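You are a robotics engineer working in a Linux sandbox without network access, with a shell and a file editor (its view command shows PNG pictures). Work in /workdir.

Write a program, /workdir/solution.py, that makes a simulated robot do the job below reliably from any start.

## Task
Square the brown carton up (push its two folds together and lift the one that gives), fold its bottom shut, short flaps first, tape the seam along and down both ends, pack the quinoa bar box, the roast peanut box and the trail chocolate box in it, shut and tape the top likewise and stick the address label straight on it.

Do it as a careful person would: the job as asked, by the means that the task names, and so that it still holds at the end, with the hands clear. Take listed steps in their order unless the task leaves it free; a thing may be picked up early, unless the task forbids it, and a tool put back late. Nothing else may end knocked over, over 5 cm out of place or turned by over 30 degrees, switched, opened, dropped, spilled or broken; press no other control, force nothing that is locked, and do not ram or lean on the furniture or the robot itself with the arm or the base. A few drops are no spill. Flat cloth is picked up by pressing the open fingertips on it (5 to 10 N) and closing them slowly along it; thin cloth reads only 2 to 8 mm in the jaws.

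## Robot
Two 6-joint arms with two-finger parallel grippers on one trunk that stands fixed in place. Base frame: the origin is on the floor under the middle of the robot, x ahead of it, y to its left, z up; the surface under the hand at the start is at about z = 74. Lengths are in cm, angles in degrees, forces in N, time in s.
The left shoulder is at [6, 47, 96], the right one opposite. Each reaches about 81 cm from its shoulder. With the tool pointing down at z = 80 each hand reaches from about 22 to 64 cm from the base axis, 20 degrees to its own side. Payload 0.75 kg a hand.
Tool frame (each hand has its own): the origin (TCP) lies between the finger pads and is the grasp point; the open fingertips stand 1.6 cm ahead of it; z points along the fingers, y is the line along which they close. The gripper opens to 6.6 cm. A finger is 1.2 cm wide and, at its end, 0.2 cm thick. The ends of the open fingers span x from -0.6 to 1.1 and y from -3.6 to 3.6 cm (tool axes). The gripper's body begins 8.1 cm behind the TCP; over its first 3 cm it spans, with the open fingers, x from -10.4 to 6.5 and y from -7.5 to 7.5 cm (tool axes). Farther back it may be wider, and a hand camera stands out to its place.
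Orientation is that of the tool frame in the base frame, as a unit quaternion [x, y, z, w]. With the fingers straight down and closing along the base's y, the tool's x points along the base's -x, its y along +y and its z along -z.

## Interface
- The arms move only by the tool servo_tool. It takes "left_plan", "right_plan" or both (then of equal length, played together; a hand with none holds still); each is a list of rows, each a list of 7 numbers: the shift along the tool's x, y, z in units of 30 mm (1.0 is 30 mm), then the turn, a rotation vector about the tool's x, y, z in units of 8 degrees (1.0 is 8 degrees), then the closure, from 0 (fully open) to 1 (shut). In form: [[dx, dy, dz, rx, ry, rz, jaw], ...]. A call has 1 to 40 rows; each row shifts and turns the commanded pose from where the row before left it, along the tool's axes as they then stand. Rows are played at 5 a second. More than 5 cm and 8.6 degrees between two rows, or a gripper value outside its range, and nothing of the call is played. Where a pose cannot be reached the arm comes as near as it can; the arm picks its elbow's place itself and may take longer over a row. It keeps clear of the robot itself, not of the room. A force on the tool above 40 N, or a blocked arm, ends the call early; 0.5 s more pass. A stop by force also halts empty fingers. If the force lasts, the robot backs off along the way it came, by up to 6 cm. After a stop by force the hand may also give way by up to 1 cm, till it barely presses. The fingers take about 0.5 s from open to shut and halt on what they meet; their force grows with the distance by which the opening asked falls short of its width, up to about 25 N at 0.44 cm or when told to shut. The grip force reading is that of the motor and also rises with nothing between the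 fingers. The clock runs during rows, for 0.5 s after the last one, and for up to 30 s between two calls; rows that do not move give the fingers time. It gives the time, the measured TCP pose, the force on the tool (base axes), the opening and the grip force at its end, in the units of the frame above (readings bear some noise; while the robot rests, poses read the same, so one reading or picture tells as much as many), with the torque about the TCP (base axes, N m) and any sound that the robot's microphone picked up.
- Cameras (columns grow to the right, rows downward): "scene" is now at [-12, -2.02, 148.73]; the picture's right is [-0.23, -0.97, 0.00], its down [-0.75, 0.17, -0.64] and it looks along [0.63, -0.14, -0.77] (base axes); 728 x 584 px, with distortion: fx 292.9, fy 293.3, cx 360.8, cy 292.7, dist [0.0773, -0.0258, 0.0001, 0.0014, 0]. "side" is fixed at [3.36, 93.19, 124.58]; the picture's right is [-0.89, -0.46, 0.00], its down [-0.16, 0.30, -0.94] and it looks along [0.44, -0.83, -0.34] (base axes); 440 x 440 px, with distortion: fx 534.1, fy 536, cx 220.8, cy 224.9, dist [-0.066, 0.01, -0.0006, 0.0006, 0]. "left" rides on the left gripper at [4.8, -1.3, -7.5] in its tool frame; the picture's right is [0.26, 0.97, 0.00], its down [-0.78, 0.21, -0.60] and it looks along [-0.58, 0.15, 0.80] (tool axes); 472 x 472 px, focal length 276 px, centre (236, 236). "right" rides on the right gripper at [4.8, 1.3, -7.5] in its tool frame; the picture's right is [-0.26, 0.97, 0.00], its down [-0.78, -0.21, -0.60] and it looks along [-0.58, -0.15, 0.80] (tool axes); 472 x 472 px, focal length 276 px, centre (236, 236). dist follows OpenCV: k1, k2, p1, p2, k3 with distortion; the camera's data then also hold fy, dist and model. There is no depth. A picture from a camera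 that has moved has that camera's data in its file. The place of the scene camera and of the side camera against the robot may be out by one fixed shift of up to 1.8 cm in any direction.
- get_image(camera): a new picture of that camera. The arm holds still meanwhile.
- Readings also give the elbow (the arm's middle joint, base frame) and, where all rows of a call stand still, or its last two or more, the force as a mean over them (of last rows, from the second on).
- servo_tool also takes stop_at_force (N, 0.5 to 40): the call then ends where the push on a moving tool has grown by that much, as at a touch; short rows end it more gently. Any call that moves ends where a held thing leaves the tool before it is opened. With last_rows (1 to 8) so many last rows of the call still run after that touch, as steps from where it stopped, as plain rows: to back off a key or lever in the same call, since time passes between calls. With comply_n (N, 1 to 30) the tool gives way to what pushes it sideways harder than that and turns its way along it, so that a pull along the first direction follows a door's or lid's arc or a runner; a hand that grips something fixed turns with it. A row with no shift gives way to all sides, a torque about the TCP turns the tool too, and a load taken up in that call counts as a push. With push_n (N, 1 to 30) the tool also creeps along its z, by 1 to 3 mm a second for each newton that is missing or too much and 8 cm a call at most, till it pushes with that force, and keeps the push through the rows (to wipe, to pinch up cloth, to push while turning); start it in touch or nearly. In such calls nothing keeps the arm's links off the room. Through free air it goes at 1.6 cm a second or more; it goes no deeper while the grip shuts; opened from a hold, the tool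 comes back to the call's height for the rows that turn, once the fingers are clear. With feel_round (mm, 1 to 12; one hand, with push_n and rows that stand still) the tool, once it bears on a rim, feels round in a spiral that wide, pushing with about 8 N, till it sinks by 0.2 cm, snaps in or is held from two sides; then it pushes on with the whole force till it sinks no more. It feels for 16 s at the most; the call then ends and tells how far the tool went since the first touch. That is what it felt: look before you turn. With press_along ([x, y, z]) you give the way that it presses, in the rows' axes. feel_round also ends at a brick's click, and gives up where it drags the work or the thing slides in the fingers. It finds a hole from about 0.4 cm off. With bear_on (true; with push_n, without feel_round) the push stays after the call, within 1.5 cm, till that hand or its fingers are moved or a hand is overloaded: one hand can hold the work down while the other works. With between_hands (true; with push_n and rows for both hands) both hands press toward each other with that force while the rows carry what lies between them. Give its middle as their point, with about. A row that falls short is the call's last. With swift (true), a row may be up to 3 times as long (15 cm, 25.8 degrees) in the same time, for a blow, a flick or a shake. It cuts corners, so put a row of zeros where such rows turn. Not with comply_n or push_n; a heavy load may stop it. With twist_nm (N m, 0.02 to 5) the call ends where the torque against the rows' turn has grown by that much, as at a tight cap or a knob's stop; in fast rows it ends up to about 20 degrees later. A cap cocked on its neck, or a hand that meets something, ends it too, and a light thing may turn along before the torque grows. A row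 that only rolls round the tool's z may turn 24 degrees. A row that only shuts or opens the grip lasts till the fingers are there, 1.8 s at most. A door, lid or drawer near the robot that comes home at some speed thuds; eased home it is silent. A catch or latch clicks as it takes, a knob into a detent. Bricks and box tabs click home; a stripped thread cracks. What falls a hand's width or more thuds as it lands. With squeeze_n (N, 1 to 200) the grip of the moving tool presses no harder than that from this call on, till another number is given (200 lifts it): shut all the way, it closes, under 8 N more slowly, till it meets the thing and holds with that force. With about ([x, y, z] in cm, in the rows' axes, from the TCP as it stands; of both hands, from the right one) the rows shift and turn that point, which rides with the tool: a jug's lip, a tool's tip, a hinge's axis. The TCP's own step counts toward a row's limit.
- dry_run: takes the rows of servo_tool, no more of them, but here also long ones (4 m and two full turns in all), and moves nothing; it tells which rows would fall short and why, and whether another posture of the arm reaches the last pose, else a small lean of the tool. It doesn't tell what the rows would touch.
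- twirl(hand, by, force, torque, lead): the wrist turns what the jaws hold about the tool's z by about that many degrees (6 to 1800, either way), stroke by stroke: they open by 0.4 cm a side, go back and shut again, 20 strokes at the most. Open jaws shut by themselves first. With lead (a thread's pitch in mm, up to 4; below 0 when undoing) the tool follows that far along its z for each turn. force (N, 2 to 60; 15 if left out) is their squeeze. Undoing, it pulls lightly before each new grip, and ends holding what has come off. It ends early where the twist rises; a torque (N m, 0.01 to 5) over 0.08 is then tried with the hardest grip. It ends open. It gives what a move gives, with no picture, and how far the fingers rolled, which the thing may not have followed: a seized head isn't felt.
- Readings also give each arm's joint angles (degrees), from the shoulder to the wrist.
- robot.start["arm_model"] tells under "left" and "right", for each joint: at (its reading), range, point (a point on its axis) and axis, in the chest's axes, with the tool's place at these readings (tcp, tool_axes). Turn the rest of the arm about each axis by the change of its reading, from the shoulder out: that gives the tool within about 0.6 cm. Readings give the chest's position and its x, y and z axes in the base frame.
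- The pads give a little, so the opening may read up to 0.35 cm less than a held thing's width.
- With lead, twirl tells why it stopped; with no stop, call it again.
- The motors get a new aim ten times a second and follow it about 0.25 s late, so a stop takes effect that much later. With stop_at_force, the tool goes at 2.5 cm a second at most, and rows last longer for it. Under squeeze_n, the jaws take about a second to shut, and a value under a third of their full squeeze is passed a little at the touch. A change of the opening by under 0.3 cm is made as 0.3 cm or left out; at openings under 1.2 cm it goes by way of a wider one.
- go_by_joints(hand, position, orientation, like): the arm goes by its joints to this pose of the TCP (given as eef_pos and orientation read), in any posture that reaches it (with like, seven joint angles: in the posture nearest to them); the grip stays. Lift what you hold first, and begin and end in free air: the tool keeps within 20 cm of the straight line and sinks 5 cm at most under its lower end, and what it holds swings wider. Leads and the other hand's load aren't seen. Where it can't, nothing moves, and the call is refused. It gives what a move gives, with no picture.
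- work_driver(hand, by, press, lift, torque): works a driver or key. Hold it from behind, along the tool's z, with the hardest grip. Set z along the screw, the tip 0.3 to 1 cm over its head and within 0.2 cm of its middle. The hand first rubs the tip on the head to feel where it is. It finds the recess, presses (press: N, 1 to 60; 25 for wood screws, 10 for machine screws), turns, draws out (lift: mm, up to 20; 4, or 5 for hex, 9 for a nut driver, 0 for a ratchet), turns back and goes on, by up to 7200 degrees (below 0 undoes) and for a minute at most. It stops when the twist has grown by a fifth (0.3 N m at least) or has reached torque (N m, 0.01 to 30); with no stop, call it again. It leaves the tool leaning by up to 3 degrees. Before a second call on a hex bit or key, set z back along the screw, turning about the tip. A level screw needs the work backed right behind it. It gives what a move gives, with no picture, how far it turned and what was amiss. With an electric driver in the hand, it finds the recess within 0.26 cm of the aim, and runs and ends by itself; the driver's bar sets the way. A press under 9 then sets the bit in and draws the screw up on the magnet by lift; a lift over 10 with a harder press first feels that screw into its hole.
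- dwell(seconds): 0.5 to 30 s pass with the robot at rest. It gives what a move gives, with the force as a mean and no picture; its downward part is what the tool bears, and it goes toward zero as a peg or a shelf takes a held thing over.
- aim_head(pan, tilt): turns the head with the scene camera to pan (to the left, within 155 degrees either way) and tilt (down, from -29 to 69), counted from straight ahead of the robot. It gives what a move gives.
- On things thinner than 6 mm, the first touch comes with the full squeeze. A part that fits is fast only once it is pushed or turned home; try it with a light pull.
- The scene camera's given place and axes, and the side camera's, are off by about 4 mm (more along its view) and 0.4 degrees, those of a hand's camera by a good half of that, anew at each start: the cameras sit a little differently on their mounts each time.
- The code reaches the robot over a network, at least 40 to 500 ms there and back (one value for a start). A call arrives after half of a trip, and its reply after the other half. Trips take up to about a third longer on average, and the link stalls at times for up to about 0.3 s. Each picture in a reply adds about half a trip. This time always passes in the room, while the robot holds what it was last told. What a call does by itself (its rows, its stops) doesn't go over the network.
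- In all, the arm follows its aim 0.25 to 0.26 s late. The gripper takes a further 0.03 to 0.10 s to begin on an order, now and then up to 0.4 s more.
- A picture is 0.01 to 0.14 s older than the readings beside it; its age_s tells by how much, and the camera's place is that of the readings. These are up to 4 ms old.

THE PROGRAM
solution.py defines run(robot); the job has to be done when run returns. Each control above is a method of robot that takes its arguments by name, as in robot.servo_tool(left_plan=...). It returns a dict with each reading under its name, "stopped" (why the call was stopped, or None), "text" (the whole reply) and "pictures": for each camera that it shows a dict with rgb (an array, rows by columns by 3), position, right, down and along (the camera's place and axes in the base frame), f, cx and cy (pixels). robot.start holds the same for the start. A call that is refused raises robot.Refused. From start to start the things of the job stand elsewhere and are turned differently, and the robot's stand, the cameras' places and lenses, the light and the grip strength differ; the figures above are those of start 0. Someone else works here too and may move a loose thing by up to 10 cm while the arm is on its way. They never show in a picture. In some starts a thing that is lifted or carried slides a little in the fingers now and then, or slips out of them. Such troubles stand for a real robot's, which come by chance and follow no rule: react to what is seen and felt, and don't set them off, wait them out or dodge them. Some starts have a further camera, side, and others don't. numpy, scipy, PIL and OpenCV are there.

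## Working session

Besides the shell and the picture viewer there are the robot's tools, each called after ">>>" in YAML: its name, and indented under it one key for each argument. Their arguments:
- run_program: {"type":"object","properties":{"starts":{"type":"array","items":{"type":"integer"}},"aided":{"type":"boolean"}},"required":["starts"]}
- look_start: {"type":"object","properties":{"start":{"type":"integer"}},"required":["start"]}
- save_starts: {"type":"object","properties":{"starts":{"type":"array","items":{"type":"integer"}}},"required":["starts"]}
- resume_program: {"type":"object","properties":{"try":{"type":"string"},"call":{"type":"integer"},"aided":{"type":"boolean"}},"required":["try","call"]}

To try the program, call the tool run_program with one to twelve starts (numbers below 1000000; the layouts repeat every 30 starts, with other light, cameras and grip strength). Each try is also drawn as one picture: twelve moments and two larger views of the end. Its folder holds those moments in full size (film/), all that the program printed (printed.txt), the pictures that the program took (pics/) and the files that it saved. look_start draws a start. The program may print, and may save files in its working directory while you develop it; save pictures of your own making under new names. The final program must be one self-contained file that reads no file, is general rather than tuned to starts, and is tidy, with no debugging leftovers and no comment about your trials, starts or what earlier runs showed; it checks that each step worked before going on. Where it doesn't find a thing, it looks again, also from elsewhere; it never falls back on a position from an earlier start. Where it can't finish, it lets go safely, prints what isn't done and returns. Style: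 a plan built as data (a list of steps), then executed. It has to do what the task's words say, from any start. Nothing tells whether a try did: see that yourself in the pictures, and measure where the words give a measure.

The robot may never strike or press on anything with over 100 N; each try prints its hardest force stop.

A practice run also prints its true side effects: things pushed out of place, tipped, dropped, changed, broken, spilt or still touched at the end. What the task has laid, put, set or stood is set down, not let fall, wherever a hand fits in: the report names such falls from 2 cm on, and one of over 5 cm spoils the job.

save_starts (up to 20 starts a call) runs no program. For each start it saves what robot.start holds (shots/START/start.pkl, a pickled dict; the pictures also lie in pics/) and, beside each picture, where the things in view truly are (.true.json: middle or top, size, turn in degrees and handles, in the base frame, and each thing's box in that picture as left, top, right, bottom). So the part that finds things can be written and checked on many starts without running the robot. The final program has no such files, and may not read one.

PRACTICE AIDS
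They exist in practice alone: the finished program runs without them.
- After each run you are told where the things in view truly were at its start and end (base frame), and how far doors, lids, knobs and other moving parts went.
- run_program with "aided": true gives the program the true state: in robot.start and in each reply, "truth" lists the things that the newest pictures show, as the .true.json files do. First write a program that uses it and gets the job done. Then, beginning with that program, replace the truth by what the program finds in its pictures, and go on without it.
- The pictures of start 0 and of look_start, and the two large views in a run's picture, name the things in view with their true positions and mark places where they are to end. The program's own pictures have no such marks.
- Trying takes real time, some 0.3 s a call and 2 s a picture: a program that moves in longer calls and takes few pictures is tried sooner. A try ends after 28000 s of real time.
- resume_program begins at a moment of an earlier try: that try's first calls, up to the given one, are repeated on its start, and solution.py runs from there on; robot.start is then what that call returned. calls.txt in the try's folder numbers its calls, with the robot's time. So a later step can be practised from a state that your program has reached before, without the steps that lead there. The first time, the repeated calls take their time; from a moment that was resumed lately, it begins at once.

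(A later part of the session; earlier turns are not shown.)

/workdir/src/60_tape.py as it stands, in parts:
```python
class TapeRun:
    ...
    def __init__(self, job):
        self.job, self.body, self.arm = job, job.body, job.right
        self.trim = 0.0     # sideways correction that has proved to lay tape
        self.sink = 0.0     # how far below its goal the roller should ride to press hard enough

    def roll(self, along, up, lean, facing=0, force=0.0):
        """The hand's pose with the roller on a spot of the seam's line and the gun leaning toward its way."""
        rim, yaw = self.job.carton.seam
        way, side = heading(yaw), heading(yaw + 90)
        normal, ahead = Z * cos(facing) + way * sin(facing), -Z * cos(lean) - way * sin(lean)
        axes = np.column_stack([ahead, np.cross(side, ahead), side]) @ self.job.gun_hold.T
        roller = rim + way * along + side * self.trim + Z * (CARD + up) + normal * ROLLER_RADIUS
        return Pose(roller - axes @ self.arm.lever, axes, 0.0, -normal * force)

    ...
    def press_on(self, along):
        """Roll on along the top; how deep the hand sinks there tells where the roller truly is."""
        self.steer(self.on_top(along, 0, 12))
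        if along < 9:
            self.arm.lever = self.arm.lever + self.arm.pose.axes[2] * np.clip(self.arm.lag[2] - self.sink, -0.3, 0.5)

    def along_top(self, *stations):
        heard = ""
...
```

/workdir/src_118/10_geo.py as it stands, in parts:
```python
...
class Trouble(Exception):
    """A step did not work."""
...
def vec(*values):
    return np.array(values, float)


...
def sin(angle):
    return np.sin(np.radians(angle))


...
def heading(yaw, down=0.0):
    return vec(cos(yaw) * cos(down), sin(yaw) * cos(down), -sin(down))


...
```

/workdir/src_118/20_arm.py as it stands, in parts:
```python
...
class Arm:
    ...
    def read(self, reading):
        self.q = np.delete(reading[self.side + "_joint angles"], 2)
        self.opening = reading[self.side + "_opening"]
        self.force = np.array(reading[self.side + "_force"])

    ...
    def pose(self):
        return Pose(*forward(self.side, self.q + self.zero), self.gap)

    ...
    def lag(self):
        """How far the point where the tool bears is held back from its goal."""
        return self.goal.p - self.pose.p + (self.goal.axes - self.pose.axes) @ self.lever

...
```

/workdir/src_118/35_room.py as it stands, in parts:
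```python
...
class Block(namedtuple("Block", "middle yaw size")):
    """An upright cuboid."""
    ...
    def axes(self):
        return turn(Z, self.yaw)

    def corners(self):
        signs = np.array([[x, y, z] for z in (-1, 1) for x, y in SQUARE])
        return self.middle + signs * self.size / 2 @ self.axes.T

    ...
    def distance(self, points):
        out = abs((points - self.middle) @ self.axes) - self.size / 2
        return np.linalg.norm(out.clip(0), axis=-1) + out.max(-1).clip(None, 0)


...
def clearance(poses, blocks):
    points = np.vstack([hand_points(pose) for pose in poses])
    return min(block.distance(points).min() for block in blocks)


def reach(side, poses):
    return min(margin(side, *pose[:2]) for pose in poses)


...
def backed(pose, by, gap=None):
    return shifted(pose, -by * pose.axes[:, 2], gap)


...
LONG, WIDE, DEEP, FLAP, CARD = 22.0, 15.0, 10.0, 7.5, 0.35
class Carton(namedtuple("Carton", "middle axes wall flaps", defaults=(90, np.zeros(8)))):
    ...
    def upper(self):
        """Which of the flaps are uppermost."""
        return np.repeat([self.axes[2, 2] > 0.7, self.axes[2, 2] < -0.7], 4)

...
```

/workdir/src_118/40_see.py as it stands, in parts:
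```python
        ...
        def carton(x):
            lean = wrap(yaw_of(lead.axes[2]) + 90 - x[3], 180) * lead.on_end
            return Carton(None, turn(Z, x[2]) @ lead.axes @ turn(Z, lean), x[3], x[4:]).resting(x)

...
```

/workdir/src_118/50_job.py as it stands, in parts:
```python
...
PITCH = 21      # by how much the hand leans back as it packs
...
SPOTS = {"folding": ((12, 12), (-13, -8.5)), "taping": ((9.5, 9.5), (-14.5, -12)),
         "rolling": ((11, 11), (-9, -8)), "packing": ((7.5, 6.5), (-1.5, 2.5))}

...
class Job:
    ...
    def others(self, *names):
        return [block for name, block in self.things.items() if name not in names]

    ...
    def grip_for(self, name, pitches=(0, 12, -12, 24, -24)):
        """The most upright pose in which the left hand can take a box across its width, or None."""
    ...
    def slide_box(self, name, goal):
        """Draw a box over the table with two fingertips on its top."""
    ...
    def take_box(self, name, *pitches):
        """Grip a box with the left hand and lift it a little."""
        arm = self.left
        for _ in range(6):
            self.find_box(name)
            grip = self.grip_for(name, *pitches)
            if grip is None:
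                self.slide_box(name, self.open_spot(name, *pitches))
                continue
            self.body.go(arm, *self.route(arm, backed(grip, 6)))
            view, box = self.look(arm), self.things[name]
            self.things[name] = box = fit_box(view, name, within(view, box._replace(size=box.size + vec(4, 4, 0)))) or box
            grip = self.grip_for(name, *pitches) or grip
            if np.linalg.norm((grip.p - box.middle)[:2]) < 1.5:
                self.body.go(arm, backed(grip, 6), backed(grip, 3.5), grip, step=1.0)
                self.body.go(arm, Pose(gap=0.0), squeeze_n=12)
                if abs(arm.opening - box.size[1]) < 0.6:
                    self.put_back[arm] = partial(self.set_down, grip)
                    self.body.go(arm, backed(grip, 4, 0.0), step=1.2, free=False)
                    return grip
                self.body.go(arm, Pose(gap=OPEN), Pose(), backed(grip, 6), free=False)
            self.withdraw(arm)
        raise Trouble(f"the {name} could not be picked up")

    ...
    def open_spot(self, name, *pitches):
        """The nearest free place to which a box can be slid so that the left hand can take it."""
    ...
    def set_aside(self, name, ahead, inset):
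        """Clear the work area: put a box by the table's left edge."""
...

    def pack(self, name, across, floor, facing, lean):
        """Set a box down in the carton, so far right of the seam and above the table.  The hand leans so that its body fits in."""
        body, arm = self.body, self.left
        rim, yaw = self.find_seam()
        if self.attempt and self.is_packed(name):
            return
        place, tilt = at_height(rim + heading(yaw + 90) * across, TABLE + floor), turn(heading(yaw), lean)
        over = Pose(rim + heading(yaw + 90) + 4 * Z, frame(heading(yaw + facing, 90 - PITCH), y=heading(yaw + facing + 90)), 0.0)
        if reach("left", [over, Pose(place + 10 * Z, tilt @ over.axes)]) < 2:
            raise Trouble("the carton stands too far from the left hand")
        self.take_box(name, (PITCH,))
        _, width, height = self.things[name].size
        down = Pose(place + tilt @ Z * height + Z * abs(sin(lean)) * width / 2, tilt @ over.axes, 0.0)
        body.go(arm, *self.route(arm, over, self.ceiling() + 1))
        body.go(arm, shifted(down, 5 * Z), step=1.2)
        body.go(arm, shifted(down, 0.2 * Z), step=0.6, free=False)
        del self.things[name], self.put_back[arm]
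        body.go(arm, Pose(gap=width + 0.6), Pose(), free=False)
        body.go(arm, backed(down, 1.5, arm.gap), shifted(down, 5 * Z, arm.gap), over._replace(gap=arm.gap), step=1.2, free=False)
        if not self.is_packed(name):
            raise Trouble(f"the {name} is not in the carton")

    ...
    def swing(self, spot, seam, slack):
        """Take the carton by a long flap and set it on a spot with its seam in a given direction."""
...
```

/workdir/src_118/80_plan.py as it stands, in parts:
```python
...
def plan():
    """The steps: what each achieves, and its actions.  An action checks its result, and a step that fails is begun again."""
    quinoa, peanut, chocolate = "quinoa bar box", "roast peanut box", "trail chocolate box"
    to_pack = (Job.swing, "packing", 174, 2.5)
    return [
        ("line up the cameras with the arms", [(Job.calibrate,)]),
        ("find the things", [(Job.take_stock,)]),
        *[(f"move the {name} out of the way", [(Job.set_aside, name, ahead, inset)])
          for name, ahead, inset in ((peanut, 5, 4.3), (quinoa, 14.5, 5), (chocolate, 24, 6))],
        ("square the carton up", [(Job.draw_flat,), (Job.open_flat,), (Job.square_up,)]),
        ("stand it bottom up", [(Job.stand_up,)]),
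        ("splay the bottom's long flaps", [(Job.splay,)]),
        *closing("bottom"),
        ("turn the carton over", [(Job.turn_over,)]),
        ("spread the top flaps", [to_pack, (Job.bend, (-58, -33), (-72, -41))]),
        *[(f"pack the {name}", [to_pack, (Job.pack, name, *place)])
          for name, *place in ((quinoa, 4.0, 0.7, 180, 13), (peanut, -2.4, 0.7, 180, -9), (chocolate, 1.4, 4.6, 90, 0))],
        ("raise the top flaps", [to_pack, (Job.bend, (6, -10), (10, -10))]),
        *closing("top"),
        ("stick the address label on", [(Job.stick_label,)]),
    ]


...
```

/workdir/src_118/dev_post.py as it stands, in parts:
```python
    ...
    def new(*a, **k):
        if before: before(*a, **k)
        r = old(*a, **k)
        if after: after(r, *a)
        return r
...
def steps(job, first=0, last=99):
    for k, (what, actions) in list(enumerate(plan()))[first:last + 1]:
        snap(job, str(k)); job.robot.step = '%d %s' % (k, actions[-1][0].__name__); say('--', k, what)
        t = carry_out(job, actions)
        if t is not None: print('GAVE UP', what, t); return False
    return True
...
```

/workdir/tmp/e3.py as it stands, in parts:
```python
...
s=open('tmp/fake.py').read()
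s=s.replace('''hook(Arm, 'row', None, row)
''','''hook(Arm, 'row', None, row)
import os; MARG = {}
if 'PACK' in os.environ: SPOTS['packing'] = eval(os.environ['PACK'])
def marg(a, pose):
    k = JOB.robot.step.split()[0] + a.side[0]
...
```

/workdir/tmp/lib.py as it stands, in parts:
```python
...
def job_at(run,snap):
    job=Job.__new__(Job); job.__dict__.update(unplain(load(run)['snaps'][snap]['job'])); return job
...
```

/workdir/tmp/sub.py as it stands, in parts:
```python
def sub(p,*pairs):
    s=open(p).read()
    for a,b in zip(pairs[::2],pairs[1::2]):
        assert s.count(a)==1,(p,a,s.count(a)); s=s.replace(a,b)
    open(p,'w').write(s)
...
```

```bash
cd /workdir; cat tmp/sub.py; cat > tmp/e.py <<'E'
from sub import sub
sub('/workdir/src/20_arm.py','''        self.opening = reading[self.side + "_opening"]
''','''        self.opening, self.squeeze = reading[self.side + "_opening"], reading[self.side + "_finger_force"]
''')
sub('/workdir/src/60_tape.py','''        self.sink = 0.0     # how far below its goal the roller should ride to press hard enough
''','''        self.sink = 0.0     # how far below its goal the roller should ride to press hard enough
        self.snug = self.arm.opening        # it widens while a push pries the gun round in the fingers
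        self.droop = np.interp(self.arm.squeeze, [22, 30], [0.7, 0])        # how much lower that takes the roller on a wall in a weak grip
''','''Z * (CARD + up) + normal''','''Z * (CARD + up + self.droop * abs(sin(facing))) + normal''',
'''        if along < 9:
            self.arm.lever = self.arm.lever + self.arm.pose.axes[2] * np.clip(self.arm.lag[2] - self.sink, -0.3, 0.5)
''','''        if along < 9:
            arm, pried = self.arm, self.arm.opening > self.snug + 0.06
            arm.lever = arm.lever + arm.pose.axes[2] * np.clip(arm.lag[2] - self.sink, -0.3, 0 if pried else 0.5)
''')
sub('/workdir/src/50_job.py','''"packing": ((7.5, 6.5), (-1.5, 2.5))}''','''"packing": ((7.5, 6.5), (-1.5, 2.5)), "aside": ((7.5, 6.5), (-13, -9))}''',
'''            grip = self.grip_for(name, *pitches)
            if grip is None:
                self.slide_box''','''            grip = self.grip_for(name, *pitches)
            if grip is None and self.hemmed_in(name):
                raise Trouble(f"the {name} lies too close by the carton")
            if grip is None:
                self.slide_box''',
'''    def pack(self, name,''','''    def hemmed_in(self, name):
        return name in self.things and self.carton.upper.any() and self.things["carton"].distance(self.things[name].middle) < 7

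    def uncover(self, name, *place):
        """If a box has got under a flap, move the carton off it and set it aside again."""
        if self.attempt and self.hemmed_in(name):
            self.swing("aside", 174, 3.5)
            self.set_aside(name, *place)

    def pack(self, name,''')
sub('/workdir/src/80_plan.py','''    to_pack = (Job.swing, "packing", 174, 2.5)
''','''    aside = {peanut: (5, 4.3), quinoa: (14.5, 5), chocolate: (24, 6)}
    inside = {quinoa: (4.0, 0.7, 180, 13), peanut: (-2.4, 0.7, 180, -9), chocolate: (1.4, 4.6, 90, 0)}
    to_pack = (Job.swing, "packing", 174, 2.5)
''','''[(Job.set_aside, name, ahead, inset)])
          for name, ahead, inset in ((peanut, 5, 4.3), (quinoa, 14.5, 5), (chocolate, 24, 6))],''','''[(Job.set_aside, name, *aside[name])]) for name in aside],''',
'''[to_pack, (Job.pack, name, *place)])
          for name, *place in ((quinoa, 4.0, 0.7, 180, 13), (peanut, -2.4, 0.7, 180, -9), (chocolate, 1.4, 4.6, 90, 0))],''','''[(Job.uncover, name, *aside[name]), to_pack, (Job.pack, name, *inside[name])]) for name in inside],''')
E
cd tmp; python3 e.py; cd ..; grep -n "squeeze\b" src/*.py | head; cat tmp/fall.sh tmp/mk.py; cat exp/one.py exp/seek.py; grep -n "finger" tmp/fake*.py | head -3; cat tmp/mc.sh
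```

```text
def sub(p,*pairs):
    s=open(p).read()
    for a,b in zip(pairs[::2],pairs[1::2]):
        assert s.count(a)==1,(p,a,s.count(a)); s=s.replace(a,b)
    open(p,'w').write(s)
def cut(p,a,b,new):
    s=open(p).read(); i=s.index(a); j=s.index(b,i) if b else len(s); open(p,'w').write(s[:i]+new+s[j:])
src/20_arm.py:25:        self.opening, self.squeeze = reading[self.side + "_opening"], reading[self.side + "_finger_force"]
src/50_job.py:476:        side, squeeze = Y * np.sign(stations[0].axes[1, 1]), 9
src/50_job.py:495:        play(at(stations[0]), at(stations[0], squeeze), step=0.7)
src/50_job.py:497:            play(*[at(place, squeeze) for place in stations[k:k + 2]], step=1.2, swing=4, free=False)
src/60_tape.py:11:        self.droop = np.interp(self.arm.squeeze, [22, 30], [0.7, 0])        # how much lower that takes the roller on a wall in a weak grip
export OMP_NUM_THREADS=1; for s in ${@:-0 1 2 3 4 5 6 7 8 9 10 11}; do echo $s; done | xargs -P2 -I{} sh -c 'echo "{}: $(python3 tmp/fake.py {} 2>&1 | cut -c1-400 | tail -4)"'
# mk.py exp [run snapshot]: development build -> solution.py, then the kinematic check
import sys,pickle,glob,base64,zlib,subprocess
src=''.join(open(f).read() for f in sorted(glob.glob('src/[0-8]*.py')))+open('src/dev_pre.py').read()
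if len(sys.argv)>3:
    S=pickle.load(open(f'runs/{sys.argv[2]}/log.pkl','rb'))['snaps'][sys.argv[3]]; print('resume',sys.argv[2],'call',S['n'])
    src+=f'SNAP=pickle.loads(zlib.decompress(base64.b64decode({base64.b64encode(zlib.compress(pickle.dumps(S)))!r})))\n'
    src+=f'FROM={sys.argv[-1]!r}\n'
else: src+='SNAP=None\n'
open('solution.py','w').write(src+open('src/dev_post.py').read()+open(f'exp/{sys.argv[1]}.py').read())
PICS = 1
def dev(job):
    steps(job, int(FROM), int(FROM))
def dev(job):
    steps(job, 0, 1); seek = Job.seek; T = dict(job.things); C = job.carton
    def blind(s, name, fit, near):
        def f(view):
            if view.arm is None: return None
            r = fit(view); r = r[0] if name == 'tape gun' and r else r
            ref = C if name == 'carton' else T[{'tape gun': 'gun', 'address label': 'label'}.get(name, name)]
            print(name, job.robot.n, view.arm.side, None if r is None else r.middle - ref.middle)
        return seek(s, name, f, near)
    Job.seek = blind
    for f in (job.find_label, job.find_gun, job.find_carton, lambda: job.find_box('trail chocolate box')):
        with suppress(Trouble): f()
export OMP_NUM_THREADS=1; seq $1 $2 | xargs -P2 -I{} sh -c 'echo "{}: $(SEED={} python3 tmp/fake.py 1 2>&1 | cut -c1-400 | grep -v "^end at call.*26 stick_label $" | tail -5)"' | grep -v ": $"
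```

```bash
cd /workdir; grep -n "_opening" tmp/fake.py | head -3; cat > tmp/q.py <<'E'
from lib import *
import lib,copy
rng=np.random.default_rng(int(sys.argv[2]))
class Stop(Exception): pass
A=namedtuple('A','side')
res={}
for run in sys.argv[1].split(','):
  for snap,name in (('16','quinoa bar box'),('17','roast peanut box'),('18','trail chocolate box')):
    n=0
    while n<12:
        job=job_at(run,snap); box=job.things[name]; d=rng.uniform(3,10)*heading(rng.uniform(0,360)); new=box._replace(middle=box.middle+d)
        if new.middle[0]<job.corner[0]+3 or new.middle[1]>job.corner[1]-3: continue
        pts=np.linspace(box.corners(),new.corners(),6)
        if min(b.distance(pts).min() for k,b in job.things.items() if k not in (name,'carton'))<0: continue
        rim,yaw=job.carton.seam
        if Block(job.carton.middle,yaw,vec(22.7,15.7,10)).distance(pts).min()<0: continue
        n+=1; job.things[name]=new
        if job.grip_for(name,(PITCH,)) is not None: continue
        if job.hemmed_in(name): print(run,name[:6],d,'hemmed'); continue
        try: goal=job.open_spot(name,(PITCH,))
        except Trouble as t: print(run,name[:6],d,t, job.things['carton'].distance(new.middle)); continue
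        job.body=namedtuple('B','arms go')([A('left'),A('right')],None)
        def route(arm,p): raise Stop(arm,backed(p,-8))
        job.route=route
        try: job.slide_box(name,goal)
        except Stop as s:
            arm,p=s.args; P=[p,backed(p,4),backed(p,8)]
            print(run,name[:6],d,'slide',goal-new.middle,arm.side,'clear %.1f reach %.0f'%(clearance(P,job.others(name)),reach(arm.side,P)), 'dist %.1f'%job.things['carton'].distance(new.middle))
E
cd tmp; export OMP_NUM_THREADS=1; (python3 q.py 118_start611,118_start613 1 > o1.txt &  python3 q.py 118_start612,118_start607 2 > o2.txt; wait); cat o1.txt o2.txt
```

```text
19:                s.r[h+'_joint angles']=list(np.insert(q,2,0)); s.r[h+'_opening']=6.6*(1-row[6])
21:        if k.get('squeeze_n')==12: s.r['left_opening']=4.8
22:        if k.get('squeeze_n')==200: s.r['right_opening']=2.2
118_start611 quinoa [ 6.3 -2.  -0. ] slide [-5.5  2.3  0. ] left clear 0.9 reach 22 dist 15.0
118_start611 quinoa [ 3.8 -1.3 -0. ] slide [-3.7  1.5  0. ] left clear 2.5 reach 9 dist 15.5
118_start611 quinoa [ 6.7  1.2 -0. ] slide [-6.  0.  0.] left clear 0.8 reach 5 dist 18.3
118_start611 quinoa [-4.9  1.5 -0. ] slide [6. 0. 0.] left clear 1.3 reach 10 dist 18.1
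118_start611 quinoa [ 6.3 -0.8 -0. ] slide [-6.  0.  0.] left clear 0.8 reach 23 dist 16.3
118_start611 quinoa [-1.5 -9.6 -0. ] slide [-2.8  2.8  0. ] left clear -0.8 reach 21 dist 7.1
118_start611 quinoa [ 4.1 -0.8 -0. ] slide [-3.7  1.5  0. ] left clear 2.3 reach 9 dist 16.0
118_start611 quinoa [ 6.3 -3.6 -0. ] slide [-5.5  2.3  0. ] left clear 0.8 reach 21 dist 13.5
118_start611 quinoa [-3.2 -0.6 -0. ] slide [3.7 1.5 0. ] left clear 3.0 reach 12 dist 16.1
118_start611 quinoa [ 4.5 -6.  -0. ] slide [-2.8  2.8  0. ] left clear 2.3 reach 22 dist 10.8
118_start611 trail  [ 6.2 -3.5 -0. ] slide [-2.8  2.8  0. ] left clear 7.6 reach 10 dist 17.5
118_start613 quinoa [ 1.4 -6.4 -0. ] hemmed
118_start613 quinoa [ 0.6 -5.  -0. ] hemmed
118_start613 quinoa [ 2.9 -4.2 -0. ] hemmed
118_start613 quinoa [-0.4 -3.9 -0. ] hemmed
118_start613 quinoa [ 2.5 -3.9 -0. ] slide [-2.8  2.8  0. ] left clear -1.0 reach 16 dist 7.0
118_start613 quinoa [ 5.7 -0.9 -0. ] slide [-5.5  2.3  0. ] left clear 0.8 reach 14 dist 10.4
118_start613 quinoa [-2.6 -6.9 -0. ] hemmed
118_start613 quinoa [ 5.4 -2.1 -0. ] slide [-5.5  2.3  0. ] left clear 0.9 reach 13 dist 9.2
118_start613 quinoa [ 4.4 -0.3 -0. ] slide [-3.7  1.5  0. ] left clear 1.7 reach 17 dist 10.8
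118_start613 quinoa [-3.1  0.1 -0. ] slide [4. 0. 0.] left clear 2.6 reach 23 dist 10.4
118_start613 quinoa [ 3.7 -2.5 -0. ] slide [-2.8  2.8  0. ] left clear 0.5 reach 16 dist 8.5
118_start613 quinoa [ 0.4 -5.5 -0. ] hemmed
118_start613 roast  [-1. -9. -0.] hemmed
118_start613 roast  [ 1.  -6.7 -0. ] hemmed
118_start613 roast  [-0.8 -3.9 -0. ] hemmed
118_start613 roast  [ 2.8 -9.3 -0. ] hemmed
118_start613 roast  [ 4.3 -6.4 -0. ] hemmed
118_start613 roast  [ 4.7 -4.1 -0. ] hemmed
118_start613 roast  [ 3.8 -3.8 -0. ] hemmed
118_start613 trail  [-6.8 -6.6 -0. ] hemmed
118_start613 trail  [-5.5 -5.  -0. ] hemmed
118_start613 trail  [ 7.3 -4.3 -0. ] slide [-5.7  5.7  0. ] left clear 2.5 reach 5 dist 14.5
118_start613 trail  [ 4.1  0.6 -0. ] slide [-4.  0.  0.] left clear 5.7 reach 10 dist 15.0
118_start613 trail  [ 7.1 -2.5 -0. ] slide [-4.2  4.2  0. ] left clear 2.4 reach 9 dist 15.2
118_start612 quinoa [ 4.1  1.5 -0. ] slide [-4.  0.  0.] left clear 2.3 reach 28 dist 18.8
118_start612 quinoa [-2.7 -4.1 -0. ] slide [1.5 3.7 0. ] left clear 3.2 reach 17 dist 12.8
118_start612 quinoa [-4.  -4.4 -0. ] slide [3.7 1.5 0. ] left clear 1.7 reach 18 dist 12.5
118_start612 quinoa [ 4.6 -2.4 -0. ] slide [-3.7  1.5  0. ] left clear 1.8 reach 25 dist 15.0
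118_start612 quinoa [ 3.3 -2.9 -0. ] slide [-2.8  2.8  0. ] left clear 2.8 reach 12 dist 14.3
118_start612 quinoa [ 4.5 -6.3 -0. ] slide [-3.7  1.5  0. ] left clear 2.0 reach 23 dist 11.1
118_start612 quinoa [-8.8  0.1 -0. ] slide [11.  0.  0.] left clear -0.2 reach 15 dist 16.7
118_start607 quinoa [ 6.8 -1.7 -0. ] slide [-5.5  2.3  0. ] left clear 0.8 reach 9 dist 16.0
118_start607 quinoa [-3.  -4.1 -0. ] slide [1.5 3.7 0. ] left clear 3.1 reach 18 dist 13.0
118_start607 quinoa [ 5.5 -3.3 -0. ] slide [-4.2  4.2  0. ] left clear 1.1 reach 25 dist 14.3
118_start607 quinoa [ 6.  -5.5 -0. ] slide [ 0. -4.  0.] left clear 1.2 reach 24 dist 12.2
118_start607 quinoa [-5.   0.4 -0. ] slide [6. 0. 0.] left clear 0.9 reach 13 dist 17.4
118_start607 trail  [ 8.2 -4.6 -0. ] slide [-2.8  2.8  0. ] left clear 5.3 reach 8 dist 17.9
118_start607 trail  [ 7.6 -4.3 -0. ] slide [-2.8  2.8  0. ] left clear 5.7 reach 10 dist 17.6
```

```bash
cd /workdir; sed -i 's/distance(self.things\[name\].middle) < 7/distance(self.things[name].middle) < 8.5/' src/50_job.py; grep -n "finger_force" tmp/fake.py | head -2; cat > exp/two.py <<'E'
PICS = 0
def dev(job):
    steps(job, int(FROM), int(FROM) + 1)
E
python3 tmp/mk.py plain; timeout 400 sh tmp/fall.sh 0 7; python3 tmp/mk.py two 118_start600 17 17
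```

```text
0: end at call 527 26 stick_label 
7: end at call 527 26 stick_label 
resume 118_start600 call 333
```

>>> resume_program:
  try: "118_start600"
  call: 333
  aided: true

```text
start 600: the program ran to its end; ended at 1139 s after 76 calls; force stops 0; side effects: none; picture: runs/119_start600/film.png
truly, at the start (base frame, cm): brown carton middle [43.7, -30.6, 74.2], turned -99.0 degrees; quinoa bar box middle [35.8, -8.7, 75.9], turned -24.0 degrees; brown carton inside top [39.3, -29.9, 81.8], turned -99.0 degrees; roast peanut box middle [36.1, 1.1, 76.0], turned 1.0 degrees; trail chocolate box middle [47.6, -3.7, 75.5], turned -84.0 degrees; address label middle [59.8, -2.3, 81.5], turned -124.0 degrees; brown carton back bottom flap middle [32.7, -44.0, 75.1], turned to 0.0 degrees (shut 90.0, open 0.0); brown carton front bottom flap middle [35.0, -29.2, 74.2], turned to 0.0 degrees (shut 90.0, open 0.0); brown carton left bottom flap middle [35.9, -25.8, 74.8], turned to 0.0 degrees (shut 90.0, open 0.0); brown carton back wall middle [41.4, -45.4, 75.1], turned to 178.0 degrees (shut 90.0, open 0.0); brown carton right bottom flap middle [32.5, -47.5, 74.4], turned to -0.0 degrees (shut 90.0, open 0.0); brown carton left wall middle [44.3, -27.1, 74.8], turned to 2.0 degrees (shut 90.0, open 0.0); brown carton back top flap middle [50.2, -46.7, 75.1], turned to 0.0 degrees (shut 90.0, open 0.0); brown carton front top flap middle [52.5, -31.9, 74.2], turned to 0.0 degrees (shut 90.0, open 0.0); brown carton left top flap middle [52.7, -28.4, 74.8], turned to 0.0 degrees (shut 90.0, open 0.0)
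truly, at the end (base frame, cm): brown carton middle [35.5, 6.2, 79.2], turned -6.0 degrees; quinoa bar box middle [34.2, -4.7, 76.6], turned -6.0 degrees; brown carton inside top [34.7, -1.4, 74.8], turned -6.0 degrees; roast peanut box middle [35.1, 1.3, 76.7], turned -4.0 degrees; trail chocolate box middle [34.9, -2.7, 80.2], turned -96.0 degrees; address label middle [59.8, -2.3, 81.5], turned -124.0 degrees; red tape gun middle [53.6, -70.9, 76.9], turned -10.0 degrees; brown carton front top flap middle [35.7, 8.2, 87.6], turned to -31.7 degrees (shut 90.0, open 0.0)
truly, parts that move: brown carton back bottom flap turns from 90 (shut) to 0 (open) degrees: 0 at the start, -23 to 90.5 on the way, 90.2 at the end; brown carton front bottom flap turns from 90 (shut) to 0 (open) degrees: 0 at the start, -19.7 to 90.6 on the way, 90.3 at the end; brown carton left bottom flap turns from 90 (shut) to 0 (open) degrees: 0 at the start, 0 to 151.6 on the way, 89.9 at the end; brown carton back wall turns from 90 (shut) to 0 (open) degrees: 178 at the start, 45 to 178 on the way, 91.4 at the end; brown carton right bottom flap turns from 90 (shut) to 0 (open) degrees: -0 at the start, -0 to 150.9 on the way, 89.9 at the end; brown carton left wall turns from 90 (shut) to 0 (open) degrees: 2 at the start, 2 to 135 on the way, 88.6 at the end; brown carton back top flap turns from 90 (shut) to 0 (open) degrees: 0 at the start, -71.3 to 4.7 on the way, -40 at the end; brown carton front top flap turns from 90 (shut) to 0 (open) degrees: 0 at the start, -56.8 to 2.6 on the way, -31.7 at the end
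#343 17 pack TROUBLE the roast peanut box lies too close by the carton
end at call 409 18 pack
```

```bash
cd /workdir; python3 tmp/mk.py plain; cp -r src src_120
```

```text
(no output)
```

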